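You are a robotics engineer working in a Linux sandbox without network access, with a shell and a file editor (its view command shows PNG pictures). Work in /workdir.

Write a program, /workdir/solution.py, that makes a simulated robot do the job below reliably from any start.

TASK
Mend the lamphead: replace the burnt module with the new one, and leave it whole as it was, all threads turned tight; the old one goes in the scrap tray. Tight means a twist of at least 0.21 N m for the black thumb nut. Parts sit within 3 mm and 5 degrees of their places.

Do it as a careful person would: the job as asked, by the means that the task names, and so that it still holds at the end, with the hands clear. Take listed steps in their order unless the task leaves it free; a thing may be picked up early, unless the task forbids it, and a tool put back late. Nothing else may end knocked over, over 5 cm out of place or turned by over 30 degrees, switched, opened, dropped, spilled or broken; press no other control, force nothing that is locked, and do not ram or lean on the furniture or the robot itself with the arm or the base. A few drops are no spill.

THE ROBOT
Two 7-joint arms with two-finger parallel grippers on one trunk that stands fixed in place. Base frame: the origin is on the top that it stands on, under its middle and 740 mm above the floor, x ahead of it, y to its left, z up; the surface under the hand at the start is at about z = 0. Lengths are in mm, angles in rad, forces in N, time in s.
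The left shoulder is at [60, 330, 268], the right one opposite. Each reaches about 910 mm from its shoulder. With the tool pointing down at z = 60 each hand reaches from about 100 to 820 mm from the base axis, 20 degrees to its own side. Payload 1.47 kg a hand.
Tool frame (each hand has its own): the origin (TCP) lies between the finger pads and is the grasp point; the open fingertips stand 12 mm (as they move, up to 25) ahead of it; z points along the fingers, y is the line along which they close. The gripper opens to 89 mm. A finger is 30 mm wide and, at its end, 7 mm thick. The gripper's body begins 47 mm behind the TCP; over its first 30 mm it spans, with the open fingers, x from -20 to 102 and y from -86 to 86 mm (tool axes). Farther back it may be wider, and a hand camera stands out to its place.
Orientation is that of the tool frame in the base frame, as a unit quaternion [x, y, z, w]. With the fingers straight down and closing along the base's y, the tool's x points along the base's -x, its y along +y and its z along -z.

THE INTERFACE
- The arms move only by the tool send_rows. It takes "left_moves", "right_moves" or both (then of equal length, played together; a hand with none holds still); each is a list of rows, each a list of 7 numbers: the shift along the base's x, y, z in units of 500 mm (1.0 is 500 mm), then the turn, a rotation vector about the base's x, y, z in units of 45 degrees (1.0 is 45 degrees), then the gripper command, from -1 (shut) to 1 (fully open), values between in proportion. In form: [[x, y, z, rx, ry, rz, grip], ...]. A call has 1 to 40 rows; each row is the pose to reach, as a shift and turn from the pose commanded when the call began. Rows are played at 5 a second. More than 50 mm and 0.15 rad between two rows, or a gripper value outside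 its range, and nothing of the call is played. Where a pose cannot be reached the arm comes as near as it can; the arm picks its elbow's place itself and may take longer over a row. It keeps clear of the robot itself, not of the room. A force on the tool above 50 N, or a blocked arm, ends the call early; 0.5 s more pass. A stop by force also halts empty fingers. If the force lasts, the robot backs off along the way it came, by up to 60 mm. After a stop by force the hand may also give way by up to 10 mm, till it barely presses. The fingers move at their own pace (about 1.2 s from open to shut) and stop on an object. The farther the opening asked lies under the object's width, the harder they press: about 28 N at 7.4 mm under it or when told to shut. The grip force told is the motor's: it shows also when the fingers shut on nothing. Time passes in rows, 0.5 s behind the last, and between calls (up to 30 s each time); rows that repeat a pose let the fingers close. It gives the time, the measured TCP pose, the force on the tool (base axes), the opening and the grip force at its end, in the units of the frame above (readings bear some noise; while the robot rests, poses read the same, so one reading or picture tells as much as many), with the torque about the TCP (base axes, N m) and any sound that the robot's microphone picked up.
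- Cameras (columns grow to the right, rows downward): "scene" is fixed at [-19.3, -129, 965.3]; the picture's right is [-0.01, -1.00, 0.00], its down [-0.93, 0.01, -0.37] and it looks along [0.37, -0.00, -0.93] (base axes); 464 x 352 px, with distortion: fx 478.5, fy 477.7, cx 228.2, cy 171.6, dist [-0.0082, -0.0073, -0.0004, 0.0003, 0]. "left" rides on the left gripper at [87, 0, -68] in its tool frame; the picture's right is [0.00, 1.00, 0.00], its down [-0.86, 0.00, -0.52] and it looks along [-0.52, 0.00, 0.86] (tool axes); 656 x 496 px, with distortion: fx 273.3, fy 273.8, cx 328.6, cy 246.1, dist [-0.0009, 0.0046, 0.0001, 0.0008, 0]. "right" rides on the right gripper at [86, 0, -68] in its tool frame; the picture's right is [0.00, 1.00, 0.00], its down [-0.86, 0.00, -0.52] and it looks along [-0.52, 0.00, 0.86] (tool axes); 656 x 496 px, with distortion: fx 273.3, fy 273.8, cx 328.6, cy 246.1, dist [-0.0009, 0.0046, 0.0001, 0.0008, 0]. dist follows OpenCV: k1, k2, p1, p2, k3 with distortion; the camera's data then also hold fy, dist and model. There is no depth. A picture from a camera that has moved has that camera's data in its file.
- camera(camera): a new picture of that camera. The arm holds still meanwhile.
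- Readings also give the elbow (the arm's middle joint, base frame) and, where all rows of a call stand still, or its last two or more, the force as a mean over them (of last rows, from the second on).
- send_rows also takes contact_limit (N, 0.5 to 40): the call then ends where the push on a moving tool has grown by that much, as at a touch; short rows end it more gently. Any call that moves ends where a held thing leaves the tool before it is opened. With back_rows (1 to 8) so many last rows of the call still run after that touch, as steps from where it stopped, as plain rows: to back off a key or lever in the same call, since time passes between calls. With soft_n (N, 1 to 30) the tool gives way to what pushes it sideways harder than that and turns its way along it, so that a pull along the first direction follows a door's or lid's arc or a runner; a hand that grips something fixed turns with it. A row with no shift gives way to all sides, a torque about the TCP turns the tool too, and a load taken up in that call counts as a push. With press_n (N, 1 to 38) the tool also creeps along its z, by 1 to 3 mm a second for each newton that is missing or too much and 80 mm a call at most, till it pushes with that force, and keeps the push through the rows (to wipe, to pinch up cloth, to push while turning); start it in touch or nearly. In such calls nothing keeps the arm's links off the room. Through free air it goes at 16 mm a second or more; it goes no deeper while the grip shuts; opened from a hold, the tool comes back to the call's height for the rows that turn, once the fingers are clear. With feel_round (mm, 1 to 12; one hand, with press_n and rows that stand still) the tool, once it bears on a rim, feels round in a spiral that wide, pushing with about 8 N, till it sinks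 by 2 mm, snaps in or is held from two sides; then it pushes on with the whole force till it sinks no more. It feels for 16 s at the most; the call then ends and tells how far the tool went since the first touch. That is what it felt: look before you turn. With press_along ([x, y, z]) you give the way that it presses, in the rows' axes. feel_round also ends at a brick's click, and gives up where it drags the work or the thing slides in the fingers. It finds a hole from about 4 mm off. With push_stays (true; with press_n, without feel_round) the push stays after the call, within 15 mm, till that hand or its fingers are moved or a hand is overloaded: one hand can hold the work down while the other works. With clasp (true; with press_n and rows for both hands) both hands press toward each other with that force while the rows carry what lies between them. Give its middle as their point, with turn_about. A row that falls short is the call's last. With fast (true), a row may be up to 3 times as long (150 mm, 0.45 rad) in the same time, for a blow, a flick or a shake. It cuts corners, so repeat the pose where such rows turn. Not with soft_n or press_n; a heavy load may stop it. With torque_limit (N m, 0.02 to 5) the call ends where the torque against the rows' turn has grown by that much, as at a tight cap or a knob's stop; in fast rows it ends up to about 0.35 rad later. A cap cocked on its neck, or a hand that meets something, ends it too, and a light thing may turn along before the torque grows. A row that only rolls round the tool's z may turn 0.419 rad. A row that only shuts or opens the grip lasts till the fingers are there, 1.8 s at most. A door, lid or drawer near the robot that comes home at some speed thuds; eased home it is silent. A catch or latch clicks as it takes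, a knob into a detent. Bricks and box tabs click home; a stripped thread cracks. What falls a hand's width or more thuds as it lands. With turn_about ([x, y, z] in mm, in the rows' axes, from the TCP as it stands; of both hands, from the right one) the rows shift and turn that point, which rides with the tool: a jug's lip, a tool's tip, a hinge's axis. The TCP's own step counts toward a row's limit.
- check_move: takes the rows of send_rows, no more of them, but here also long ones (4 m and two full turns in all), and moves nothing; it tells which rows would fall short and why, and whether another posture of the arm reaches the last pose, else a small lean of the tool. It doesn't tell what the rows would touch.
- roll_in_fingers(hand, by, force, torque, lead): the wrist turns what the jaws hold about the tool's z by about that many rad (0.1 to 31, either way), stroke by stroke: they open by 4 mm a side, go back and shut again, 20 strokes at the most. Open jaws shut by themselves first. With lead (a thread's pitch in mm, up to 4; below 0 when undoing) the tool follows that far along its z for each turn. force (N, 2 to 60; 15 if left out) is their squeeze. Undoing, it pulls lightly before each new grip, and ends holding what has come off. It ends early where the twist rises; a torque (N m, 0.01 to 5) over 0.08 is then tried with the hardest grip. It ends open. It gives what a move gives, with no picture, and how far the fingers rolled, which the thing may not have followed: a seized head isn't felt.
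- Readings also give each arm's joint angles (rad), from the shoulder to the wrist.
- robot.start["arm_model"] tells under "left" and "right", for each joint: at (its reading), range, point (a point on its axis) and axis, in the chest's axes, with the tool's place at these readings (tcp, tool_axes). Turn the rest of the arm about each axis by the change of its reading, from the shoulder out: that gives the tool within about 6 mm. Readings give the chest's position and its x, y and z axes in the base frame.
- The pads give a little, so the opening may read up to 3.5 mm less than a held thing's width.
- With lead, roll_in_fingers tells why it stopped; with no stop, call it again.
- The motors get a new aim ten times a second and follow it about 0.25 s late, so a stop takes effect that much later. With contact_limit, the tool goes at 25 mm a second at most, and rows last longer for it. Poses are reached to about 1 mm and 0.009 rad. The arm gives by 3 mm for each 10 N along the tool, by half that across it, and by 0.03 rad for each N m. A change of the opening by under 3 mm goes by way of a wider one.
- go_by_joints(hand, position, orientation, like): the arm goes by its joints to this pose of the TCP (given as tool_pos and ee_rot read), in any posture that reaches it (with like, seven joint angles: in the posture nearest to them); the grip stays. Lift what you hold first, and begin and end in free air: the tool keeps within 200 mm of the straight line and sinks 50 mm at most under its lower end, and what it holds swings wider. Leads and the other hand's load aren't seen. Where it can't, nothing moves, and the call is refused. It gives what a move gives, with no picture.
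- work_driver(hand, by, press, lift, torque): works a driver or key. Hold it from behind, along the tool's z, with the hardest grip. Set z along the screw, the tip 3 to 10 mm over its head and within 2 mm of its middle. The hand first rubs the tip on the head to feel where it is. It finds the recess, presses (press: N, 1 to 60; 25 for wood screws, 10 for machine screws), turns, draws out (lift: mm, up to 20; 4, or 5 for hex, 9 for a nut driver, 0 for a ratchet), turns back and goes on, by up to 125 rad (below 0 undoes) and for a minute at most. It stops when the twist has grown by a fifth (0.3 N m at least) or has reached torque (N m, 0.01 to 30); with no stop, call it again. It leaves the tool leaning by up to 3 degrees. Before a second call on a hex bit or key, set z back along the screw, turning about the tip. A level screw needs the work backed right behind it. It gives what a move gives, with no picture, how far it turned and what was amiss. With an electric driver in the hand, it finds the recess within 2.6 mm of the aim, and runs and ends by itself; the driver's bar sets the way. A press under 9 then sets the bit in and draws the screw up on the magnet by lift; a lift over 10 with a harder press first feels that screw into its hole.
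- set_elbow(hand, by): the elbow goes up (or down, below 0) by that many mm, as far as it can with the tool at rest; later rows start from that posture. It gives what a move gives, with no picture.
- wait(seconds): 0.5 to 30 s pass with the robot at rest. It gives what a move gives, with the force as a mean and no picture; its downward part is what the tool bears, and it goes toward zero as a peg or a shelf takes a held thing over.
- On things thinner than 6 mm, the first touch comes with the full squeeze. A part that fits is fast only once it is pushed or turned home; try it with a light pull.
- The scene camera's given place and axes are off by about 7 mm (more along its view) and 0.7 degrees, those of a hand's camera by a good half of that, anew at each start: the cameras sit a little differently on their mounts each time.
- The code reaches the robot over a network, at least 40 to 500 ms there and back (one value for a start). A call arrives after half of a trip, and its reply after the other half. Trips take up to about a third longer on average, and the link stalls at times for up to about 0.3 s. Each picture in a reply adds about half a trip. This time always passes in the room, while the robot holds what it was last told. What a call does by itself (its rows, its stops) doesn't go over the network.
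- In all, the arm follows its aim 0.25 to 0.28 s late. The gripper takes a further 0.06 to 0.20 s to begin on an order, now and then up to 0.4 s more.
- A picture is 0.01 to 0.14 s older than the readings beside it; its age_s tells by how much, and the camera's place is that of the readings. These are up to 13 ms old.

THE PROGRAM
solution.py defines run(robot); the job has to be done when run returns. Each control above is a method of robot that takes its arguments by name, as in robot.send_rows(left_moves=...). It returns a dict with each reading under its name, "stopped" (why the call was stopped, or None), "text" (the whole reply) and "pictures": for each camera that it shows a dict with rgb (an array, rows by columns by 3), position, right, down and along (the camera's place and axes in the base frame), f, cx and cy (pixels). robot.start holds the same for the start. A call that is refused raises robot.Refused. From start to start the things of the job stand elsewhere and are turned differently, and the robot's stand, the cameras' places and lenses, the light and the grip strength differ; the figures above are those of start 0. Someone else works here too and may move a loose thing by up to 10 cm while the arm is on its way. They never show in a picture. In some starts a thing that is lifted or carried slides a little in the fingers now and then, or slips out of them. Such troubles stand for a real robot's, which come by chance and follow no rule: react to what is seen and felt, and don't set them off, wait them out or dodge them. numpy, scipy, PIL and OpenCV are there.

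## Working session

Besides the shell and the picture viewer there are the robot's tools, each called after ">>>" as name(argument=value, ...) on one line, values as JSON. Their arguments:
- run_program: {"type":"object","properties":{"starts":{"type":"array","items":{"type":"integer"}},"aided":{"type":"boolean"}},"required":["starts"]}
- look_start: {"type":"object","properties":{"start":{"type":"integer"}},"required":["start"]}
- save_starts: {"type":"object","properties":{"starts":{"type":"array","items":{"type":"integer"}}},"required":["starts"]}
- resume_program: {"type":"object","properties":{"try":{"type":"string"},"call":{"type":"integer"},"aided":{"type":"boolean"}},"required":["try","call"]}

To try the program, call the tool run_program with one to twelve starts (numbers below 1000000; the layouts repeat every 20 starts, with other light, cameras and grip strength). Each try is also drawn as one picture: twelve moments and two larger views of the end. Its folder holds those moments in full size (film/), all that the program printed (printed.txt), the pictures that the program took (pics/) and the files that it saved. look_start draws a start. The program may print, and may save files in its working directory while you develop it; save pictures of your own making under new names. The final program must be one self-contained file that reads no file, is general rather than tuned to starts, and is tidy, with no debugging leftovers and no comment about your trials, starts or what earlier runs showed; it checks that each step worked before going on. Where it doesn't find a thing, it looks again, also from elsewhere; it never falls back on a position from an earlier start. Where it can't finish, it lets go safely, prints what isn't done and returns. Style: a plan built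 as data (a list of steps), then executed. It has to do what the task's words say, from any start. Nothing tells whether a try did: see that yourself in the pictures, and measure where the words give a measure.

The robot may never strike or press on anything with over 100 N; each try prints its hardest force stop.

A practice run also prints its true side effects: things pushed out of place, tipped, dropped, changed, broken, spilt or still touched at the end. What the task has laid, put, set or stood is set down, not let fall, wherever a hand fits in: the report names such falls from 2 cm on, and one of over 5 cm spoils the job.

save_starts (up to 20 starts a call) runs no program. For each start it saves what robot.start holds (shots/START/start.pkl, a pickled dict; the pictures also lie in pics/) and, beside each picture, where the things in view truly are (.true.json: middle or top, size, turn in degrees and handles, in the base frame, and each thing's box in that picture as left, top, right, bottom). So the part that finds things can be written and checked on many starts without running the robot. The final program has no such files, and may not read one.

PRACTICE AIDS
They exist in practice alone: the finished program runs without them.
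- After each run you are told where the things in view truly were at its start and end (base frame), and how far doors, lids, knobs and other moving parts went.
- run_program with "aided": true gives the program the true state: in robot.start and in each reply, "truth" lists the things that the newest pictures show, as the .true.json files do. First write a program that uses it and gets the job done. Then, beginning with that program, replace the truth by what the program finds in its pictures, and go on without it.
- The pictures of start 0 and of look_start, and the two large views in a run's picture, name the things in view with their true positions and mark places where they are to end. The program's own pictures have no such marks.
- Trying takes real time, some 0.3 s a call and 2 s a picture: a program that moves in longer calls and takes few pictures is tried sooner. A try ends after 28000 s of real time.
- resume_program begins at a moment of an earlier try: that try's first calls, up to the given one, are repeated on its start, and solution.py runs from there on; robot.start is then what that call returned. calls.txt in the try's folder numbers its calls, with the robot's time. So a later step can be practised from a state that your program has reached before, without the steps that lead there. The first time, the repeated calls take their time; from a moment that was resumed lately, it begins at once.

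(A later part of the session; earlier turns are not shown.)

```bash
cd /workdir; sed -n 308,378p src/e_job.py; cat src/c_arm.py
```

```text
        for _ in range(7):
            _, stopped = arm.roll(-31, torque=0.6)
            if stopped and abs(arm.opening - NUT.width) < 3:
                nut.pose = arm.pose @ frame(z=NUT_FREE - arm.pose[2, 3])
                arm.take_up(nut)
                arm.lift(16)
                return self.unwind(arm)
            if stopped:
                break
            arm.feel_to(raised(arm.pose, height + 2 - arm.pose[2, 3]), 4)
        raise Trouble(f"the {nut.name} does not come off ({stopped or 'it turns on and on'})")

    def unwind(self, arm):
        """Turn the wrist back after rolling and bring the elbow up again."""
        self.approach(arm, [arm.wound(arm.pose, 0)])
        arm.raise_elbow()

    def bring_over_seat(self, thing, seats, entry):
        """Carry the load to just over the height `entry` at its seat; gives the pose that it is to have."""
        arm = self.main
        hands = [upright(seat, entry) @ inv(arm.hold) for seat in seats]
        seat = self.reach(arm, hands, f"the seat of the {thing.name}", hover=12) @ arm.hold
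        if not self.check_hold(arm) or thing.shape is NUT and arm.hold[2, 3] < -NUT.grip - 5:
            raise Trouble(f"the {thing.name} has slid in the fingers")
        return upright(seat, thing.seat[1])

    def underside(self):
        return (self.main.pose @ self.main.hold)[2, 3]

    # ---- the steps of the plan

    def survey(self):
        """Look the table over from both sides and find the things on it."""
        bench, views, shift = self.bench, [], next(self.survey_shifts)
        for arm in self.arms:
            arm.go(upright(arm.pose, arm.parking[2, 3]))
        for arm in self.arms:
            self.park(arm)
        for arm in self.arms:
            own = [arm.look()]
            for x, y, yaw in ((350, 330, -PI / 2), (350, 100, PI), (300, 50, PI / 2)):
                if self.approach(arm, [frame(x + shift, y * arm.side, arm.parking[2, 3], yaw * arm.side)]) is not None:
                    own.append(arm.look())
            arm.camera.learn_table(own)
            views += own
        bare = np.any([(value > 0.5) & seen for value, seen in (overhead(view, "table", GROUND) for view in views)], 0)
        bare = ~ndimage.binary_opening(~bare)
        leaflet, score = find_leaflet(GROUND, bare)
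        back = GROUND[bare.mean(1) > 0.2, 0, 0].max(initial=600)
        bench.fixtures = [(frame(back + WALL.length / 2), WALL)] + [(leaflet, LEAFLET)] * int(score > 0.7)
        for name, z in (("hood", self.things["hood"].seat[1]), ("scrap tray", 0), ("new module", 0)):
            thing = self.things[name]
            pose, score = search(views, thing.shape, frame(350, 0, z, -PI / 2), 620, bench.screen([thing]) if not z else None)
            if score < 0.35:
                raise Trouble(f"the {name} is nowhere to be seen")
            thing.pose = pose
            if z:
                bench.set_lamp(pose)
        bench.bare = bare | (bench.heights(GROUND, 30) > 0)
        module = self.things["new module"].pose
        self.main, self.helper = sorted(self.arms, key=lambda arm: apart(arm.shoulder, bench.lamp) + 0.1 * apart(arm.shoulder, module))

    def measure_lamp(self):
        """Find the lamphead's exact pose, and the camera's error with it, from views all round the hood."""
        arm, hood = self.main, self.things["hood"]
        arm.spread(89)
        views = []
        wide = [frame(60 * (-1) ** (i // 2), 0, 200, i * PI / 4) for i in range(8)]
        close = [frame(0, 0, 150 if i % 2 else 112, i * PI / 2) for i in range(4)]
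        for stands, order in ((wide, 1), (close, -1)):
            hands = [self.bench.lamp @ stand for stand in stands]

# ---------------------------------------------------------------- moving

def gripper_points(opening):
    """Points on the underside of the gripper, its camera and the wrist, in the hand's frame."""
    inner, tip = opening / 2, fingertip(opening)
    profile = ((0, -tip), (8, -tip), (15, 0), (28, 18), (35, 33))
    fingers = [(x, side * (inner + y), z) for x in (-15, 0, 15) for side in (-1, 1) for y, z in profile]
    return np.r_[fingers, slab(-20, 20, inner + 42, 47), slab(-104, -20, 25, 47),
                 slab(-110, 45, 75, 77), slab(-80, 80, 80, 170)]


class Arm:
    def __init__(self, robot, name):
        self.robot, self.name, self.reply = robot, name, robot.start
        self.side = 1 if name == "left" else -1
        self.shoulder = frame(60, 330 * self.side)
        self.parking = frame(330, 600 * self.side, 380, -self.side * PI / 2)
        self.camera = Camera(inv(self.pose) @ camera_pose(robot.start["pictures"][name]))
        self.grip = 1.0
        self.load = None      # the thing that it holds
        self.hold = None      # and that thing's pose in the hand
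        self.misses = []      # goals of which it fell short

    def read(self, key):
        return np.array(self.reply[f"{self.name}_{key}"], float)

    @property
    def pose(self):
        pose = frame(*self.read("tool_pos"))
        pose[:3, :3] = Rotation.from_quat(self.read("ee_rot")).as_matrix() * (-1, 1, -1)
        return pose

    @property
    def opening(self):
        return float(self.read("opening"))

    @property
    def elbow_sags(self):
        return self.read("elbow")[2] < 470

    def look(self):
        return View(self.camera, self.robot.camera(camera=self.name)["pictures"][self.name], self.pose, self.opening)

    def bearing(self, pose):
        x, y = (pose - self.shoulder)[:2, 3]
        return np.arctan2(y, x)

    def winding(self, pose):
        """How far the wrist is wound at a pose: 0 with the camera away from the shoulder."""
        return wrap(self.bearing(pose) - yaw_of(pose) + PI)

    def wound(self, pose, winding):
        """The upright hand at this place with the wrist wound so far."""
        return frame(*pose[:3, 3], self.bearing(pose) + PI - winding)

    def turn_to(self, goal):
        """The turn about the upright that leads to the goal without passing the wrist's end."""
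        here, joint = self.pose, -self.side * self.read("joint angles")[6]
        winding = joint + wrap(self.winding(here) - joint)
        return wrap(self.bearing(goal) - self.bearing(here)) + winding - self.winding(goal)

    def handy(self, poses):
        """Those of the poses that the wrist allows, the handiest first."""
        poses = [pose for pose in poses if abs(self.winding(pose)) < 2.75 and apart(pose, self.shoulder) < 780]
        return sorted(poses, key=lambda pose: abs(self.winding(pose)) + 0.3 * abs(self.turn_to(pose)))

    def rows(self, start, poses):
        rows, turn = [], np.zeros(3)
        for pose in poses:
            shift, short = np.split(gap(start, pose), 2)
            long = short * (1 - 2 * PI / (norm(short) + 1e-9))
            turn = long if norm(long - turn) < norm(short - turn) and norm(turn) > 1 else short
            rows.append([*(shift / 500).tolist(), *(turn / (PI / 4)).tolist(), self.grip])
        return {f"{self.name}_moves": rows}

    def has_missed(self, pose):
        """Whether the arm has fallen short before with its wrist about here."""
        return any(apart(pose @ frame(z=100), miss @ frame(z=100)) < 10 for miss in self.misses)

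    def can_follow(self, poses):
        try:
            return "fall short" not in self.robot.check_move(**self.rows(self.pose, poses))["text"]
        except self.robot.Refused:
            return False

    def move(self, *waypoints, step=30.0, **limits):
        """Go through the waypoints; gives why the move was stopped, if it was."""
        poses = [self.pose]
        for goal in waypoints:
            start, way = poses[-1], gap(poses[-1], goal)
            count = int(max(norm(way[:3]) / step, norm(way[3:]) / 0.14)) + 1
            poses += [shifted(start, way * (i + 1) / count) for i in range(count)]
        poses.append(poses[-1])
        for first in range(0, len(poses) - 1, 21):
            self.reply = self.robot.send_rows(**self.rows(poses[first], poses[first + 1:first + 22]), **limits)
            self.check_load()
            if self.reply["stopped"]:
                return self.reply["stopped"]
            miss = gap(self.pose, poses[first:first + 22][-1])
            if norm(miss[:3]) > 10 or norm(miss[3:]) > 0.1:
                self.misses.append(poses[-1])
                raise Trouble(f"the {self.name} hand fell short of its goal")
        return None

    def go(self, *waypoints, **manner):
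        """A move through free air."""
        stopped = self.move(*waypoints, **manner)
        if stopped:
            raise Trouble(f"the {self.name} hand was stopped: {stopped}")

    def go_by_joints(self, goal):
        """Swing to a pose in free air, back into a posture like the first."""
        turn = Rotation.from_matrix(goal[:3, :3] * (-1, 1, -1))
        self.reply = self.robot.go_by_joints(hand=self.name, position=goal[:3, 3].tolist(), orientation=turn.as_quat().tolist(),
                                             like=[*self.robot.start[f"{self.name}_joint angles"][:6], 0.0])

    def settle(self, goal, tolerance=0.35):
        """Go to a pose close by, and correct until the readings agree with it."""
        for gain in (1.0, 0.8, 0.8, 0.7, 0.7, 0.6):
            miss = gap(self.pose, goal)
            if norm(miss * (1, 1, 0.4, 30, 60, 90)) < tolerance * 1.4:
                return
            self.go(shifted(self.pose, miss * gain), step=12)

    def feel_to(self, goal, limit, step=4.0):
        """Move slowly toward a pose; tells whether a touch ended the move."""
        return bool(self.move(goal, step=step, contact_limit=limit))

    def lift(self, height):
        """Draw the hand straight up, easing past whatever rubs."""
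        top = self.pose[2, 3] + height
        for _ in range(4):
            if not self.feel_to(raised(self.pose, top - self.pose[2, 3]), 14, step=5):
                return
        raise Trouble(f"the {self.name} hand is caught and cannot rise")

    def spread(self, opening):
        """Ask for an opening; the fingers follow during the next move."""
        self.grip = float(np.clip(opening / 44.5 - 1, -1, 1))

    def set_fingers(self, opening):
        self.spread(opening)
        self.reply = self.robot.send_rows(**self.rows(self.pose, [self.pose] * 3))

    def pinch(self, thing):
        """Shut the fingers and make sure that what is between them is as wide as the thing."""
        self.set_fingers(0)
        if abs(self.opening - thing.shape.width + 0.5) > 3:
            found, thing.place = self.opening, "lost"
            self.set_fingers(thing.shape.width + 16)
            raise Trouble(f"the fingers shut to {found:.0f} mm, not on the {thing.name}")

    def close_on(self, thing):
        self.pinch(thing)
        self.take_up(thing)

    def take_up(self, thing):
        """Note that the thing is held; the pads have centred it and turned it square to them."""
        hold = inv(self.pose) @ thing.pose
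        square = wrap(yaw_of(hold), thing.shape.symmetry) if thing.shape.symmetry else 0
        self.hold = frame(yaw=-square) @ hold
        self.hold[1, 3] = 0
        self.load, thing.place = thing, "hand"

    def release(self, place):
        thing, self.load = self.load, None
        thing.place, thing.pose = place, self.pose @ self.hold
        self.set_fingers(thing.shape.width + 14)

    def check_load(self):
        thing = self.load
        if thing:
            thing.pose = self.pose @ self.hold
            if self.opening < thing.shape.width - 5:
                self.load, thing.place = None, "lost"
                raise Trouble(f"the {thing.name} slipped out of the fingers")

    def roll(self, by, torque):
        """Turn a nut along its thread; gives how far the fingers rolled and why they stopped."""
        self.reply = self.robot.roll_in_fingers(hand=self.name, by=by, force=15, torque=torque,
                                                lead=float(np.copysign(THREAD_PITCH, by)))
        self.spread(self.opening if self.opening > NUT.width + 4 else 0)
        return abs(self.reply.get("fingers rolled", 0)), self.reply["stopped"] or ""

    def raise_elbow(self):
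        self.reply = self.robot.set_elbow(hand=self.name, by=300)
        self.check_load()
```

```bash
cd /workdir; cat src/a_geometry.py; cat src/d_bench.py
```

```text
"""Mend the lamphead: open it, swap the burnt module for the new one and close it again.

Lengths are in mm, angles in rad. Poses are 4x4 matrices in the base frame. A thing's frame lies in
the middle of its underside, x along its length. A hand's frame lies at the TCP, with z pointing
back along the fingers, y along the line on which they close and x away from the hand's camera.
"""
from dataclasses import dataclass, field, replace
from itertools import cycle

import cv2
import numpy as np
from numpy import pi as PI
from numpy.linalg import inv, norm
from scipy import ndimage
from scipy.optimize import least_squares
from scipy.spatial.transform import Rotation


class Trouble(Exception):
    """A step did not go as it should; it may be tried again."""


# ---------------------------------------------------------------- geometry

def wrap(angle, period=2 * PI):
    return (angle + period / 2) % period - period / 2


def twist(vector):
    """The pose made of a shift and a rotation vector."""
    pose = np.eye(4)
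    pose[:3, 3] = vector[:3]
    pose[:3, :3] = Rotation.from_rotvec(vector[3:6]).as_matrix()
    return pose


def pitched(angle):
    return twist([0, 0, 0, 0, angle, 0])


def frame(x=0.0, y=0.0, z=0.0, yaw=0.0):
    return twist([x, y, z, 0, 0, yaw])


def yaw_of(pose):
    return np.arctan2(pose[1, 0] - pose[0, 1], pose[0, 0] + pose[1, 1])


def upright(pose, z):
    """The level pose with this one's place and heading, at the height z."""
    return frame(pose[0, 3], pose[1, 3], z, yaw_of(pose))


def raised(pose, height):
    return frame(z=height) @ pose


def gap(start, goal):
    """Shift and rotation vector, in base axes, from one pose to another."""
    turn = Rotation.from_matrix(goal[:3, :3] @ start[:3, :3].T).as_rotvec()
    return np.r_[goal[:3, 3] - start[:3, 3], turn]


def lean_of(pose):
    """The rotation vector that is left of a pose when its heading is taken out."""
    return gap(np.eye(4), frame(yaw=-yaw_of(pose)) @ pose)[3:]


def shifted(pose, step):
    """The pose after a step as gap() gives it."""
    moved = twist(step)
    moved[:3, :3] = moved[:3, :3] @ pose[:3, :3]
    moved[:3, 3] += pose[:3, 3]
    return moved


def apart(one, other):
    return norm(one[:2, 3] - other[:2, 3])


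def carry(pose, points):
    return points @ pose[:3, :3].T + pose[:3, 3]


def lattice(xs, ys, z):
    """Points of a level grid, indexed by x and y."""
    x, y = np.meshgrid(xs, ys, indexing="ij")
    return np.stack([x, y, np.full(x.shape, float(z))], -1)


def slab(back, front, half_width, z):
    """Points that cover a level rectangle, at most 12 mm apart."""
    xs = np.linspace(back, front, int((front - back) / 12) + 2)
    ys = np.linspace(-half_width, half_width, int(half_width / 6) + 2)
    return lattice(xs, ys, z).reshape(-1, 3)


# ---------------------------------------------------------------- the things

@dataclass(frozen=True)
class Shape:
    length: float
    width: float
    height: float
    tone: str = ""            # the colour measure that sets it off from its surroundings
    symmetry: float = PI      # turn after which it looks the same; 0 for a round thing
    walls: bool = True        # whether its sides share that colour
    grip: float = 0.0         # height of the TCP over its underside when it is picked up
    holes: tuple = ()         # cut-outs: place along its length and shape
    core: str = ""            # a second colour that its middle must show
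    mark: object = None       # the shape of a feature in its middle that shows better than its outline
    held_mark: object = None  # one that does so only between the fingers
    slope: float = np.inf     # how steeply it rises from its front edge

    @property
    def is_plate(self):
        return self.length > 3 * self.width

    def depth(self, x, y):
        """How far points lie outside its outline (below 0: inside)."""
        if not self.symmetry:
            return np.hypot(x, y) - self.width / 2
        return np.maximum(abs(x) - self.length / 2, abs(y) - self.width / 2)

    def solid(self, x, y):
        return np.all([self.depth(x, y) < 0] + [hole.depth(x - place, y) > 0 for place, hole in self.holes], 0)

    def outline(self):
        """Points on the edge of its top and their outward normals."""
        if not self.symmetry:
            normals = np.array([(np.cos(a), np.sin(a), 0) for a in np.arange(32) * PI / 16])
            return normals * self.width / 2 + (0, 0, self.height), normals
        x, y, z = self.length / 2, self.width / 2, self.height
        along = np.linspace(2 - x, x - 2, max(18, int(x / 1.5)))
        across = np.linspace(1.5 - y, y - 1.5, int(y / 0.85))
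        pairs = [[(a, s * y, z), (0, s, 0)] for a in along for s in (-1, 1)]
        pairs += [[(s * x, a, z), (s, 0, 0)] for a in across for s in (-1, 1)]
        return np.array(pairs).transpose(1, 0, 2)

    def turns(self):
        """The turns about its upright axis that leave it as it is, the smallest first."""
        step = self.symmetry or PI / 6
        return sorted(wrap(np.arange(0, 2 * PI - 0.01, step)), key=abs)


def disc(diameter, height=0, tone="", **more):
    return Shape(diameter, diameter, height, tone, symmetry=0, **more)


STUDS = (-80.0, 80.0)         # places along the lamphead
NESTS = (-44.0, 0.0, 44.0)
STUD_TOP = 104.0
NUT_FREE = 102.0              # a nut's underside when it has been drawn off the thread
NEST_FLOOR = 45.0
NEST_RIM = 49.0
TRAY_FLOOR = 4.0
THREAD_PITCH = 1.25
UNDERCUT = 10.0               # how much deeper a plate is gripped where there is room under it
TIGHT = 0.3                   # N m at the wrist, safely over the 0.21 asked for

NUT = disc(30, 18, "dark", grip=27.5, mark=disc(9.6, 18, "hollow", walls=False))
HOOD = Shape(192, 56, 11, "purple", grip=22.5, holes=((0, Shape(124, 34, 0)),))
LENS = Shape(184, 50, 9, "glass", grip=23.3)
REFLECTOR = Shape(184, 44, 12, "metal", walls=False, grip=24.2, holes=tuple((x, disc(29)) for x in NESTS))
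MODULE = Shape(32, 32, 12, "white", symmetry=PI / 2, walls=False, grip=28.0, core="yellow",
               held_mark=Shape(19.5, 19.5, 12.6, "diodes", walls=False))
BURNT = replace(MODULE, tone="scorched", core="dark", held_mark=None)
ON_EDGE = Shape(12, 32, 32, "odd", grip=34.0)       # a toppled module; its top faces along x
FACE_DOWN = Shape(32, 32, 12, "copper", symmetry=PI / 2, grip=26.5)
SCRAPPED = Shape(32, 32, 12, "not red", symmetry=PI / 2)
TRAY = Shape(130, 100, 30, "red")
LEAFLET = Shape(424, 196, 270, slope=2.0)
WALL = Shape(1000, 3000, 900)
LAMP_BODY = [(0, Shape(244, 84, 12)), (0, Shape(214, 56, 58))] + [(x, disc(10, STUD_TOP)) for x in STUDS]
ROBOT_BODY = [((60, 330), 63), ((60, -330), 63), ((0, 0), 75)]      # middles and radii of its columns


@dataclass(eq=False)
class Thing:
    name: str
    shape: Shape
    seat: tuple = None        # where it belongs: place along the lamphead and height
    place: str = "lamp"       # "lamp", "hand", "table", "tray" or "lost"
    pose: np.ndarray = None   # where it was last known to be
    guises: tuple = ()        # the shapes that it can show, the upright one first

    def __post_init__(self):
        self.guises = (self.shape, *self.guises)



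# ---------------------------------------------------------------- the bench

CELL = 5.0
GROUND = lattice(np.arange(0, 800, CELL), np.arange(-800, 800, CELL), 0)
HOVER = 42.0                  # height over a grasp from which the hand takes its last look
REST = Shape(190, 80, 0)      # the room kept for a plate that lies across the two nuts
FOLDED = 220.0                # a low hand nearer to its shoulder than this folds the elbow to its end
LOW = 36.0                    # height at which things are carried over the bare table


def read_map(cells, points):
    """What a map over GROUND says at these points."""
    places = np.moveaxis((points - GROUND[0, 0])[..., :2] / CELL, -1, 0)
    return ndimage.map_coordinates(cells.astype(float), places, order=1)


def off_robot(points):
    """How far points lie from the robot's columns."""
    return np.min([norm(points[..., :2] - middle, axis=-1) - radius for middle, radius in ROBOT_BODY], 0)


def footprint(shape):
    return slab(-shape.length / 2, shape.length / 2, shape.width / 2, 0)


class Bench:
    """What is known of the table and of all that stands on it."""

    def __init__(self):
        self.things = {thing.name: thing for thing in (
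            Thing("first nut", NUT, (STUDS[0], 90.0)),
            Thing("second nut", NUT, (STUDS[1], 90.0)),
            Thing("hood", HOOD, (0.0, 79.0)),
            Thing("lens plate", LENS, (0.0, 70.0)),
            Thing("reflector", REFLECTOR, (0.0, 58.0)),
            Thing("burnt module", BURNT, guises=(ON_EDGE, FACE_DOWN)),
            Thing("new module", MODULE, place="table", guises=(ON_EDGE, FACE_DOWN)),
            Thing("scrap tray", TRAY, place="table"))}
        self.nuts = [self.things["first nut"], self.things["second nut"]]
        self.lamp = None
        self.rest = None      # where the nuts are laid, as far apart as on the lamphead
        self.fixtures = []    # poses and shapes of the wall and the leaflet
        self.bare = np.ones(GROUND.shape[:2], bool)      # where there is table, with nothing unknown on it

    def seat(self, thing):
        return self.lamp @ frame(thing.seat[0], 0, thing.seat[1])

    def rest_for(self, nut):
        return self.rest @ frame(nut.seat[0])

    def set_lamp(self, hood):
        self.lamp = upright(hood, 0)
        for thing in self.things.values():
            if thing.seat and thing.place == "lamp":
                thing.pose = self.seat(thing)

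    def bodies(self, skip):
        yield from self.fixtures
        if self.lamp is not None:
            yield from ((self.lamp @ frame(x), shape) for x, shape in LAMP_BODY)
        for thing in self.things.values():
            if thing.pose is not None and thing.place not in ("hand", "lost") and thing not in skip:
                yield thing.pose, thing.shape

    def heights(self, points, margin, skip=()):
        """The height of what stands within the margin of each point."""
        top = np.zeros(points.shape[:-1])
        for pose, shape in self.bodies(skip):
            x, y, _ = np.moveaxis(carry(inv(upright(pose, 0)), points), -1, 0)
            height = np.minimum(shape.height, shape.slope * np.maximum(y + shape.width / 2 + margin, 0.01))
            height += pose[2, 3] + pose[2, 0] * x + pose[2, 1] * y
            top = np.maximum(top, np.where(shape.depth(x, y) < margin, height, 0))
        return top

    def screen(self, skip):
        """A test for points that lie off the table, under other things, or behind them as seen from an eye."""
        def screened(eye, points):
            hidden = (self.heights(points, 4, skip) > max(points[0, 0, 2] - 12, 0)) | (read_map(self.bare, points) < 0.5)
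            for z in (25, 40, 55, 75, 100, 150, 220):
                if points[0, 0, 2] < z < eye[2]:
                    between = points + (eye - points) * (z - points[..., 2:]) / (eye[2] - points[..., 2:])
                    hidden |= (self.heights(between, 3, skip) > z) | (off_robot(between) < 5)
            return hidden
        return screened

    def is_clear(self, hand, opening, skip):
        """Whether the gripper keeps off everything at this pose."""
        points = carry(hand, gripper_points(opening))
        tops = self.heights(points, 4, skip)
        return np.all(points[:, 2] > np.where(tops > 0, tops + 2.5, 0))

    def tippings(self, arm, thing, pose):
        """Leaned grasps that can give a toppled module a quarter turn, with the shape and pose that it then counts as having."""
        lying = thing.shape
        turned = thing.guises[0] if lying is ON_EDGE else ON_EDGE
        for heading in (0,) if lying is ON_EDGE else lying.turns():
            middle = pose @ frame(z=lying.height / 2, yaw=heading)
            for turn, lean, after in ((0, PI / 3, PI / 6), (PI, -PI / 6, PI / 3)):
                ahead, up = (max(17 * np.sin(abs(angle)) - shape.height / 2, 0) for angle, shape in ((after, turned), (lean, lying)))
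                grasp = middle @ frame(ahead, 0, up, turn) @ pitched(lean) @ frame(z=fingertip(lying.width))
                if arm.handy([grasp]) and self.is_clear(grasp, lying.width + 22, [thing]):
                    yield grasp, turned, middle @ pitched(PI / 2) @ frame(z=-turned.height / 2)

    def routes(self, arm, goal, start=None):
        """Ways to the goal, or to a place over it, that pass over everything: (effort, waypoints), the least first.

        The effort is the length of the way, counted many times over where it has to be high.
        """
        here, turn = (arm.pose, arm.turn_to(goal)) if start is None else (start, arm.turn_to(goal) - arm.turn_to(start))
        terrain = np.maximum(self.heights(GROUND, 14) + 18, LOW)
        load = carry(arm.hold, footprint(arm.load.shape)) if arm.load else np.zeros((0, 3))
        body = np.r_[load, gripper_points(arm.opening if arm.load else max(arm.opening, 44.5 * (arm.grip + 1)))]

        def route(bow, lead):
            count = int(np.clip(max((apart(here, goal) + 2 * norm(bow)) / 22, abs(turn) / 0.11), 1, 34))
            shares = np.linspace(0, 1, count + 1)
            bulge = np.sin(PI * shares)
            places = here[:2, 3] + np.outer(shares, (goal - here)[:2, 3]) + np.outer(bulge, bow)
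            yaws = yaw_of(here) + turn * (shares + lead * bulge)
            leans = np.outer(1 - shares, lean_of(here)) + np.outer(shares, lean_of(goal))
            poses = [frame(*place, 0, yaw) @ twist([0, 0, 0, *lean]) for place, yaw, lean in zip(places, yaws, leans)]
            points = np.array([carry(pose, body) for pose in poses])
            needs = (np.maximum(read_map(terrain, points), LOW) - points[..., 2]).max(1)
            folded = np.sqrt(np.maximum(FOLDED ** 2 - ((places - arm.shoulder[:2, 3]) ** 2).sum(1), 0))
            needs[1:-1] = np.maximum(needs, folded + 20)[1:-1]
            line = np.linspace(here[2, 3], goal[2, 3], count + 1)
            zs = np.maximum(ndimage.maximum_filter1d(needs, 3), line.min() if arm.load else line)
            zs[0], zs[-1] = max(zs[0], line[0]), max(zs[-1], line[-1])
            zs = np.minimum(np.maximum.accumulate(zs), np.maximum.accumulate(zs[::-1])[::-1])
            if zs.max() > max(400, line.max()) or np.any(off_robot(points[1:, :len(load)]) < 10):
                return np.inf, []
            effort = (norm(np.diff(places, axis=0), axis=1) + 30 * abs(np.diff(yaws))) @ (zs * needs)[1:] / 60 ** 2
            return effort, [raised(pose, z) for pose, z in zip(poses, zs)] + [raised(poses[-1], max(needs[-1], line[-1]))]

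        bows = [(0, 0), (70, 0), (150, 0)] + [(-70, 0), (0, 90), (0, -90)] * bool(arm.load)
        found = [min((route(bow, lead) for lead in (0, 0.3, -0.3)), key=lambda way: way[0]) for bow in bows]
        return sorted((way for way in found if way[1]), key=lambda way: way[0])

    def places(self, thing, arm, taker, heading, count=14):
        """Free places for a thing, with the hand turned so far from it, and what speaks against each: the best first."""
        shape = thing.shape
        free = self.bare & (self.heights(GROUND, 4) == 0)
        if self.rest is not None:
            free &= REST.depth(*np.moveaxis(carry(inv(self.rest), GROUND), -1, 0)[:2]) > 0
        room = ndimage.distance_transform_edt(np.pad(free, 1))[1:-1, 1:-1] * CELL
        room = np.minimum(room, off_robot(GROUND) - 30)
        middles = GROUND[::4, ::4].reshape(-1, 3)
        cost = np.zeros(len(middles))
        for user in {arm, taker}:
            cost += 4 * np.maximum(abs(norm(middles - user.shoulder[:3, 3], axis=1) - 410) - 120, 0)
            cost += 4 * np.maximum(300 - norm(middles - user.shoulder[:3, 3] * (1, -1, 1), axis=1), 0)
        bearings = np.arctan2(*(middles - arm.shoulder[:3, 3]).T[1::-1])
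        home = self.rest if shape.is_plate and self.rest is not None else thing.pose
        cost += norm(middles[:, :2] - home[:2, 3], axis=1) / 2
        if home is self.rest:
            folded = norm(GROUND - arm.shoulder[:3, 3], axis=-1) < FOLDED
            terrain = np.maximum(self.heights(GROUND, 45, [thing, *self.nuts]), 100 * folded)
            ways = middles + np.linspace(0, 1, 24)[:, None, None] * (home[:3, 3] - middles)
            cost += 35 * np.sqrt(read_map(terrain, ways).max(0))
        choices = []
        for yaw in np.arange(12) * PI / 6:
            spine = carry(frame(yaw=yaw), lattice(np.linspace(-0.5, 0.5, 7) * (shape.length - shape.width), [0], 0))
            around = read_map(room, middles + spine).min(0) - shape.width / 2
            winding = abs(wrap(bearings - yaw - heading + PI))
            total = cost - 5 * np.minimum(around, 60) + 15 * winding + 30 * abs(wrap(yaw - yaw_of(home), shape.symmetry or 2 * PI))
            choices += [(total[i], i, yaw) for i in np.flatnonzero((around > 32) & (winding < 2.2))]
        offered = []
        for total, i, yaw in sorted(choices):
            pose = frame(*middles[i], yaw)
            if all(apart(pose, other) > 45 for _, other in offered):
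                if self.is_clear(pose @ frame(z=shape.grip, yaw=heading), shape.width + 30, [thing]):
                    offered.append((total, pose))
            if len(offered) == count:
                break
        return offered

    def over_rest(self, arm):
        """Poses of the hand that lay its plate across the two nuts, the nearest first."""
        thing = arm.load
        hands = arm.handy([self.rest @ frame(z=NUT.height, yaw=turn) @ inv(arm.hold) for turn in thing.shape.turns()])
        hands = [hand for hand in hands if self.is_clear(raised(hand, -UNDERCUT), thing.shape.width + 14, [thing])]
        return sorted(hands, key=lambda hand: abs(arm.turn_to(hand)))

    def spots(self, arm, taker):
        """Poses of the hand that set its load down where the taker can get at it again, the best first.

        From the table a plate is held by the fingertips only, so its way on to the rest counts most.
        """
        thing, rated = arm.load, []
        rests = self.over_rest(arm) if thing.shape.is_plate and arm is taker else []
        for cost, place in self.places(thing, arm, taker, -yaw_of(arm.hold)):
            if thing.shape is not thing.guises[0] and not any(self.tippings(taker, thing, place)):
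                cost += 1000
            hands = [place @ frame(yaw=turn) @ inv(arm.hold) for turn in thing.shape.turns()[:1 + thing.shape.is_plate]]
            for hand in arm.handy(hands):
                ways = self.routes(arm, raised(hand, 20))
                if ways and self.is_clear(raised(hand, UNDERCUT + 3), thing.shape.width + 14, [thing]):
                    effort = ways[0][0]
                    if rests:
                        rest = min(rests, key=lambda rest: abs(arm.turn_to(rest) - arm.turn_to(hand)))
                        onward = self.routes(arm, raised(rest, 20), raised(hand, 12))
                        effort = effort / 4 + (1.5 * onward[0][0] if onward else 5000)
                    rated.append((cost + effort, hand))
        return [hand for _, hand in sorted(rated, key=lambda rating: rating[0])]

    def block(self, pose, shape):
        """Keep this part of the table out of use."""
        self.fixtures.append((upright(pose, 0), shape))
```

```bash
cd /workdir; cat src/b_vision.py; cat dev/debug.py; cat dev/lg.sh; ls runs | tail -30
```

```text
# ---------------------------------------------------------------- seeing

def camera_pose(picture):
    u, _, vt = np.linalg.svd(np.array([picture["right"], picture["down"], picture["along"]], float).T)
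    pose = frame(*picture["position"])
    pose[:3, :3] = u @ vt
    return pose


def fingertip(opening):
    """How far the fingertips stand ahead of the TCP."""
    return np.interp(opening, [20, 32, 44, 50, 56, 70, 89], [25.2, 25, 24, 23.1, 22.2, 19, 12])


@dataclass
class Camera:
    """A hand's camera: its stated seat on the hand, that seat's error and the table's colour in it."""
    seat: np.ndarray
    error: np.ndarray = field(default_factory=lambda: np.eye(4))
    table: np.ndarray = None
    doubt: float = 3.0        # mm by which it may still be off

    def learn_table(self, views):
        ground = lattice(np.arange(120, 420, 6), np.arange(-600, 600, 6), 0).reshape(-1, 3)
        colours = np.concatenate([np.stack([view.sample(hue, ground) for hue in view.hues], 1)
                                  [view.sample(view.clear, ground) > 0.99] for view in views])
        self.table = np.median(colours, 0)
        for _ in range(3):
            self.table = np.median(colours[abs(colours - self.table).max(1) < 0.06], 0)


class View:
    """One picture of a hand's camera, with its geometry and its colour measures."""

    def __init__(self, camera, picture, hand, opening):
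        self.camera, self.hand = camera, hand
        self.focal = np.array([picture["f"], picture.get("fy", picture["f"])])
        self.centre = np.array([picture["cx"], picture["cy"]])
        self.distortion = picture.get("dist", np.zeros(5))
        self.rgb = picture["rgb"].astype(np.float32)
        red, green, blue = np.log(cv2.GaussianBlur(self.rgb, (0, 0), 1.0) + 6).transpose(2, 0, 1)
        self.hues = (red - blue, red - 2 * green + blue)
        self.light = green
        self.clear = self.past_gripper(opening)
        self.measures = {}

    @property
    def pose(self):
        return self.hand @ self.camera.seat @ self.camera.error

    def project(self, points):
        """Pixels of points; those far outside the field of view land far outside the picture."""
        local = carry(inv(self.pose), points)
        flat = np.clip(local[..., :2] / np.maximum(local[..., 2:], 1.0), -2.5, 2.5)
        x, y = flat[..., 0], flat[..., 1]
        k1, k2, p1, p2, k3 = self.distortion
        r2 = x * x + y * y
        gain = 1 + r2 * (k1 + r2 * (k2 + r2 * k3))
        bent = np.stack([x * gain + 2 * p1 * x * y + p2 * (r2 + 2 * x * x),
                         y * gain + p1 * (r2 + 2 * y * y) + 2 * p2 * x * y], -1)
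        return bent * self.focal + self.centre

    def sample(self, image, points):
        return pixels(image, self.project(points))

    def past_gripper(self, opening):
        """1 where the gripper does not hide the room."""
        mask = np.zeros(self.light.shape, np.float32)
        mask[5:int(0.91 * len(mask)), 5:-5] = 1
        inner, tip = opening / 2, fingertip(opening) + 1.5
        finger = [(inner, -tip), (inner + 9, -tip), (inner, 22), (inner + 25, 22)]
        linkage = [(inner + 4, 17), (inner + 24, 17), (inner + 44, 50), (8, 62)]
        for side in (-1, 1):
            for section in (finger, linkage):
                corners = np.array([(x, side * y, z) for x in (-16, 16) for y, z in section])
                outline = np.rint(self.project(carry(self.hand, corners))).astype(np.int32)
                cv2.fillConvexPoly(mask, cv2.convexHull(outline), 0)
        return mask

    def measure(self, name):
        """A picture that is near 0 on the bare table and near 1 on things of the named colour."""
        if not self.measures:
            cool, tint = self.camera.table[0] - self.hues[0], self.hues[1] - self.camera.table[1]
            odd = np.hypot(cool, 0.7 * tint)
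            plain = (odd < 0.05) & (self.clear > 0)
            level = np.median(self.light[plain] if plain.sum() > 500 else self.light)
            light = self.light - level
            red, green, blue = (self.rgb / np.exp(level)).transpose(2, 0, 1)
            warmth = np.exp(self.camera.table[0] / 2)
            table, smooth = (odd < 0.055) & (light > -0.8), cv2.GaussianBlur(tint, (0, 0), 1.2)
            self.measures = {
                "table": table.astype(np.float32),
                "warm": (table | (cool < -0.3)).astype(np.float32),
                "yellow": -smooth / 0.2,
                "diodes": cv2.morphologyEx(np.clip(-smooth / 0.2, -0.3, 1.0), cv2.MORPH_CLOSE, np.ones((7, 7))),
                "scorched": np.clip(np.minimum(smooth / 0.1, 4 - smooth / 0.1), -0.3, 1.0),
                "purple": (blue - green + 0.15) / 0.75,
                "odd": np.minimum(odd / 0.18, 1.2),
                "red": np.minimum(-cool / 0.7, tint),
                "not red": 1 - tint,
                "copper": np.clip(-cool / 0.4, -0.5, 1.2),
                "glass": np.clip(cool / 0.09, -0.5, 1.0),
                "metal": np.clip(cool / 0.32, -0.5, 1.0),
                "white": np.clip(np.minimum(light / 0.35, odd / 0.12), -0.3, 1.2),
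                "hollow": -light / 1.2,
                "dark": 1.15 - (red - 0.5 * blue) / (warmth - 0.5 / warmth) * 1.3,
            }
        return self.measures[name]


def pixels(image, places):
    return ndimage.map_coordinates(image, [places[..., 1], places[..., 0]], order=1, cval=0.0)


def overhead(view, name, points):
    """A colour measure at these points, from 0 to 1, and whether the view shows them."""
    places = view.project(points)
    return np.clip(2.5 * pixels(view.measure(name), places) - 0.75, 0, 1), pixels(view.clear, places) > 0.99


def best_match(picture, points, template, size, yaws):
    """The pose in an overhead picture that suits a template (x, y -> weights) best, and its score."""
    cell = points[1, 0, 0] - points[0, 0, 0]
    span = np.arange(-int(size / cell), int(size / cell) + 1) * cell
    scores = []
    for yaw in yaws:
        local = carry(frame(yaw=-yaw), lattice(span, span, 0))
        weights = template(local[..., 0], local[..., 1]).astype(np.float32)
        response = cv2.filter2D(picture.astype(np.float32), -1, weights, borderType=cv2.BORDER_CONSTANT)
        place = np.unravel_index(response.argmax(), response.shape)
        scores.append((response[place], *points[place][:2], yaw))
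    score, x, y, yaw = max(scores)
    return frame(x, y, 0, yaw), score


def search(views, shape, around, reach, screened=None):
    """The likeliest pose of a thing that lies level at the height of `around`, and a score up to 1.

    screened(eye, points) tells which points lie under or behind other things.
    """
    size = np.hypot(shape.length, shape.width) / 2 + 12
    cell = 2.0 if reach < 300 else 3.0
    span = np.arange(-reach - size, reach + size, cell)
    floor = around[2, 3]
    points = lattice(around[0, 3] + span, around[1, 3] + span, floor + shape.height * (0.6 if shape.walls else 1))
    total, core, weight = 0.003, 0.0, 0.01
    for view in views:
        value, seen = overhead(view, shape.tone, points)
        if screened:
            seen &= ~screened(view.pose[:3, 3], points)
        sharpness = seen * (300 / norm(points - view.pose[:3, 3], axis=-1)) ** 2
        total, weight = total + value * sharpness, weight + sharpness
        if shape.core:
            core += overhead(view, shape.core, points)[0] * sharpness
    if shape.core:
        total *= ndimage.maximum_filter(np.minimum(2 * core / weight, 1), 2 * round(8 / cell) + 1)

    def template(x, y):
        inside = shape.solid(x, y)
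        outside = (shape.depth(x, y) < 11) & ~ndimage.binary_dilation(inside, iterations=1 + shape.walls)
        return inside / inside.sum() - outside / outside.sum()

    step = 8 / size if shape.symmetry else PI
    yaws = yaw_of(around) + np.arange(-0.5, 0.5, step / (shape.symmetry or PI)) * shape.symmetry
    pose, score = best_match(total / weight, points, template, size, yaws)
    return raised(pose, floor), score


def edges(view, shape, pose, reach):
    """Look across the outline for its edges: model points, pixels found, their normals, points in view."""
    points, normals = shape.outline()
    if shape.walls:
        facing = ((carry(inv(pose), view.pose[:3, 3]) - points) * normals).sum(1) > 0
        points[facing, 2] = 0
    places = view.project(carry(pose, points))
    along = view.project(carry(pose, points + 0.1 * np.cross((0, 0, 1), normals))) - places
    along /= norm(along, axis=1, keepdims=True) + 1e-9
    across = along[:, ::-1] * (1, -1)
    across *= np.sign(((view.project(carry(pose, points + 0.1 * normals)) - places) * across).sum(1))[:, None]
    offsets = np.arange(-reach - 2, reach + 2.1, 0.5)
    lines = places[:, None] + offsets[:, None] * across[:, None]
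    profile = sum(pixels(view.measure(shape.tone), lines + k * along[:, None]) for k in (-1.5, 0, 1.5)) / 3
    fall = -2 * ndimage.gaussian_filter1d(profile, 1.6, axis=1, order=1, mode="nearest")
    peak = np.clip((fall * np.exp(-0.5 * (offsets / (1.3 * reach)) ** 2)).argmax(1), 1, len(offsets) - 2)
    before, top, after = (fall[np.arange(len(points)), peak + k] for k in (-1, 0, 1))
    offset = offsets[peak] + 0.5 * np.clip(0.5 * (before - after) / np.minimum(before - 2 * top + after, -1e-6), -1, 1)
    found = places + offset[:, None] * across
    visible = (pixels(view.clear, found - 2.5 * across) > 0.99) & (pixels(view.clear, places - 2.5 * across) > 0.99)
    if shape.tone in ("glass", "metal"):
        visible &= sum(pixels(view.measure("warm"), found + k * across) for k in (3, 4.5, 6)) > 1.5
    good = visible & (top > 0.05) & (abs(offset) < reach)
    return points[good], found[good], across[good], visible.sum()


def refine(views, shape, pose, spread, reach=10, calibrate=False):
    """Fit a thing's outline to its edges; spread is how far each of its six freedoms is in doubt.

    With calibrate, the error of the camera's seat is fitted as well. Gives the pose and the share
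    of the outline in view that lies on an edge.
    """
    camera, shape = views[0].camera, shape.mark or shape
    error = camera.error
    spread = np.r_[spread, 0.5, [3, 3, 3, 0.01, 0.01, 0.01] if calibrate else []]
    state = np.zeros(len(spread))

    def misfits(state):
        change = state * spread
        if calibrate:
            camera.error = error @ twist(change[7:])
        moved = pose @ twist(change[:6])
        return np.concatenate([((view.project(carry(moved, points)) - found) * across).sum(1) + change[6]
                               for view, (points, found, across, _) in zip(views, seen)])

    for width in (reach, 0.7 * reach, 0.4 * reach, 3, 3):
        seen = [edges(view, shape, pose @ twist((state * spread)[:6]), max(width, 3)) for view in views]
        scale = max(0.5, width / 5)
        state = least_squares(lambda s: np.r_[np.arcsinh(misfits(s) / scale) * 0.7, s], state, method="lm").x
    support = (abs(misfits(state)) < 1.3).sum() / max(25, sum(count for *_, count in seen))
    return pose @ twist((state * spread)[:6]), support


def refine_level(views, shape, pose, reach=10, calibrate=False):
    """The same for a thing that lies level on a floor of known height."""
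    doubt = 0.01 if calibrate else views[0].camera.doubt
    fitted, support = refine(views, shape, pose, (8, 8, doubt, 1e-5, 1e-5, 0.2 if shape.symmetry else 1e-5), reach, calibrate)
    return upright(fitted, pose[2, 3]), support


def lies_flat(pose):
    return abs(pose[2, 3]) < 2.5 and norm(lean_of(pose)) < 0.045


def refine_resting(views, shape, pose):
    """The same for a thing that may lean on something or lie on top of it."""
    tilt = 0.15 if shape.symmetry else 1e-5
    for reach in (20, 10):
        pose, support = refine(views, shape, pose, (10, 10, 12, tilt, tilt, 0.2 if shape.symmetry else 1e-5), reach)
    if -6 < pose[2, 3] < 2.5 + views[0].camera.doubt and norm(lean_of(pose)) * shape.length < 8:
        return refine_level(views, shape, upright(pose, 0))
    return pose, support


def facing_top(views, pose):
    """The pose of a module on its edge, turned so that x points out of its top and not out of its copper back."""
    vote = 0
    for view in views:
        eye = carry(inv(pose), view.pose[:3, 3])
        face = [(np.copysign(ON_EDGE.length / 2, eye[0]), y, z) for y in (-13, 0, 13) for z in (3, 16, 29)]
        vote += eye[0] / norm(eye) * (0.5 - np.median(view.sample(view.measure("copper"), carry(pose, np.array(face)))))
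    return pose if vote > 0 else pose @ frame(yaw=PI)


def find_leaflet(points, bare):
    """The leaflet's pose, from the straight foot and the two ends of what hides the table."""
    def template(x, y):
        half = LEAFLET.length / 2
        foot = (abs(x) < half) & (y > 0) & (y < 40)
        front = (abs(x) < half) & (y < 0) & (y > -20)
        ends = (abs(x) > half) & (abs(x) < half + 40) & (y > 0) & (y < 40)
        return foot / foot.sum() - 0.5 * front / front.sum() - 0.5 * ends / ends.sum()

    pose, score = best_match(~bare, points, template, LEAFLET.length / 2 + 50, np.radians(np.arange(-150, -29, 2)))
    return pose @ frame(y=LEAFLET.width / 2 - 8), score



# ================================================================ development logging
import pickle as _pk, time as _tm, sys as _sys, traceback as _tb
_LOG = open("log.txt", "w")
_STATE = {"n": 0, "job": None, "t": 0}
def _log(*a):
    print(f"[{_STATE['t']:.0f}]", *a, file=_LOG); _LOG.flush()
def _p(pose):
    if pose is None: return "None"
    lean = np.degrees(gap(np.eye(4), frame(yaw=-yaw_of(pose)) @ pose)[3:5])
    return f"({pose[0,3]:.1f},{pose[1,3]:.1f},{pose[2,3]:.1f} y{np.degrees(yaw_of(pose)):.1f} l{lean[0]:.1f},{lean[1]:.1f})"
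def _fmt(x):
    if isinstance(x, np.ndarray) and x.shape == (4, 4): return _p(x)
    if isinstance(x, (Thing, Arm)): return x.name
    if isinstance(x, Shape): return x.tone
    if isinstance(x, View): return f"view{x.n}"
    if isinstance(x, (float, np.floating)): return f"{x:.2f}"
    if isinstance(x, (tuple, list)) and len(x) < 4: return "[" + " ".join(map(_fmt, x)) + "]"
    if isinstance(x, (str, int, bool, np.bool_)) or x is None: return str(x)[:200]
    return "."
def _trace(owner, name):
    f = owner[name] if isinstance(owner, dict) else getattr(owner, name)
    def g(*a, **k):
        try: r = f(*a, **k)
        except Trouble as e: r = e
        extra = ""
        if a and isinstance(a[0], Arm):
            m = a[0]; _STATE["t"] = m.reply["time_s"]
            extra = f" @{_p(m.pose)} op{m.opening} F{m.read('ft_force').tolist()} j{m.read('joint angles').round(1).tolist()}" + (f" STOP {m.reply['stopped'][:140]}" if m.reply["stopped"] else "")
            if name == "move": a = (a[0], a[-1])
        if name == "check_hold": extra = " hold" + _p(a[1].hold)
        if isinstance(r, Trouble):
            _log(name, *[_fmt(x) for x in a], "-> TROUBLE", extra, a[0].reply["text"][-300:].replace("\n", "|") if "short" in str(r) and isinstance(a[0], Arm) else ""); raise r
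        if name == "measure": extra = _p(a[1].pose) + a[1].shape.tone
        if name != "search" or len(a[0]) > 1 or r[1] > 0.35: _log(name, *[_fmt(x) for x in a], "->", _fmt(r), extra)
        return r
    if isinstance(owner, dict): owner[name] = g
    else: setattr(owner, name, g)
for _n in ("move", "roll", "set_fingers", "raise_elbow"): _trace(Arm, _n)
for _n in ("check_hold", "nest_brightness", "lies_in_tray", "over_tray_floor", "measure", "check_rest"): _trace(Job, _n)
for _n in ("refine", "find_leaflet", "search"): _trace(globals(), _n)
def _look(self):
    o = self.robot.camera(camera=self.name)
    v = View(self.camera, o["pictures"][self.name], self.pose, self.opening)
    _STATE["n"] += 1; v.n = _STATE["n"]
    pic = dict(o["pictures"][self.name]); pic["rgb"] = cv2.imencode(".png", pic["rgb"])[1]
    _pk.dump({"picture": pic, "hand": v.hand, "opening": self.opening, "camera": vars(self.camera), "truth": o.get("truth"), "hold": self.hold if self.load else None,
              "load": self.load and self.load.name}, open(f"v{v.n:03d}.pkl", "wb"))
    near = [f"{t['name']}{t['centre']}y{t['yaw']}t{t['tilt']}" for t in o.get("truth") or [] if "centre" in t and (t["tilt"] > 3 or np.hypot(*(np.array(t["centre"][:2]) - v.hand[:2, 3])) < 130 and not (t["centre"][2] in (51, 64, 77, 84, 85, 99) and abs(t["centre"][0] % 50 - 25) > 22 and v.hand[2, 3] > 0))]
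    _log("look", self.name, v.n, _p(v.hand), *near)
    return v
Arm.look = _look
def _can(self, poses):
    try: t = self.robot.check_move(**self.rows(self.pose, poses))["text"]
    except self.robot.Refused as e: t = "fall short REFUSED " + str(e)
    if "fall short" in t: _log("  no way", self.name, _p(poses[-1]), len(poses), t[:170])
    return "fall short" not in t
Arm.can_follow = _can
def attempt(robot, what, action, *arguments):
    _log("=====", what)
    try:
        action(*arguments)
    except (Trouble, robot.Refused) as trouble:
        _STATE["prints"] = _STATE.get("prints", 0) + 1
        if _STATE.get("last") != str(trouble) and _STATE["prints"] < 9: print(f"[{_STATE['t']:.0f}] {what}: {str(trouble)[:130]}")
        _STATE["last"] = str(trouble); _log("!!!!!", what, trouble)
        if "slipped" in str(trouble):
            j = arguments[0] if arguments else action.__self__
            for m in j.arms:
                if m.pose[2, 3] < 300:
                    _log("   slip at", _p(m.pose), m.opening, m.reply["stopped"], [m.reply[k] for k in m.reply if "sound" in k])
                    for t in j.things.values():
                        if t.place == "lost": _log("   lost", t.name, _p(t.pose))
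        return False
    if what == "measure the lamphead":
        j = arguments[0]; _log("camera", gap(np.eye(4), j.main.camera.error).round(4), _p(j.bench.lamp))
    return True
_run = run
def run(robot):
    try: _run(robot)
    except Exception as e:
        _log(_tb.format_exc()); print("CRASH", repr(e), _tb.extract_tb(e.__traceback__)[-1][1:3])
#!/bin/bash
# lg.sh run from to : compact log
awk -v a=$2 -v b=$3 '{t=substr($1,2,length($1)-2)+0; if(t>=a&&t<=b)print}' /workdir/runs/$1/log.txt | sed -E 's/ j\[[^]]*\]//; s/stopped in row [0-9]+ \((left|right) hand\): the force on the tool changed by as much as was asked; the commanded pose now lies on the row.s line, as far along as the tool got/TOUCH/; s/ STOP .*//; s/ l-?0\.0,-?0\.0//g; s/(left|right) //; s/black thumb nut/nut/g; s/\.0([],y])/\1/g' | cut -c1-${4:-200}
021_start12
021_start2
021_start3
021_start5
021_start7
021_start9
022_start20
022_start22
022_start23
022_start25
022_start26
022_start27
022_start28
022_start29
022_start32
022_start39
023_start21
023_start24
023_start30
023_start31
023_start33
023_start34
023_start35
023_start36
023_start37
023_start38
023_start42
023_start43
024_start12
024_start2
```

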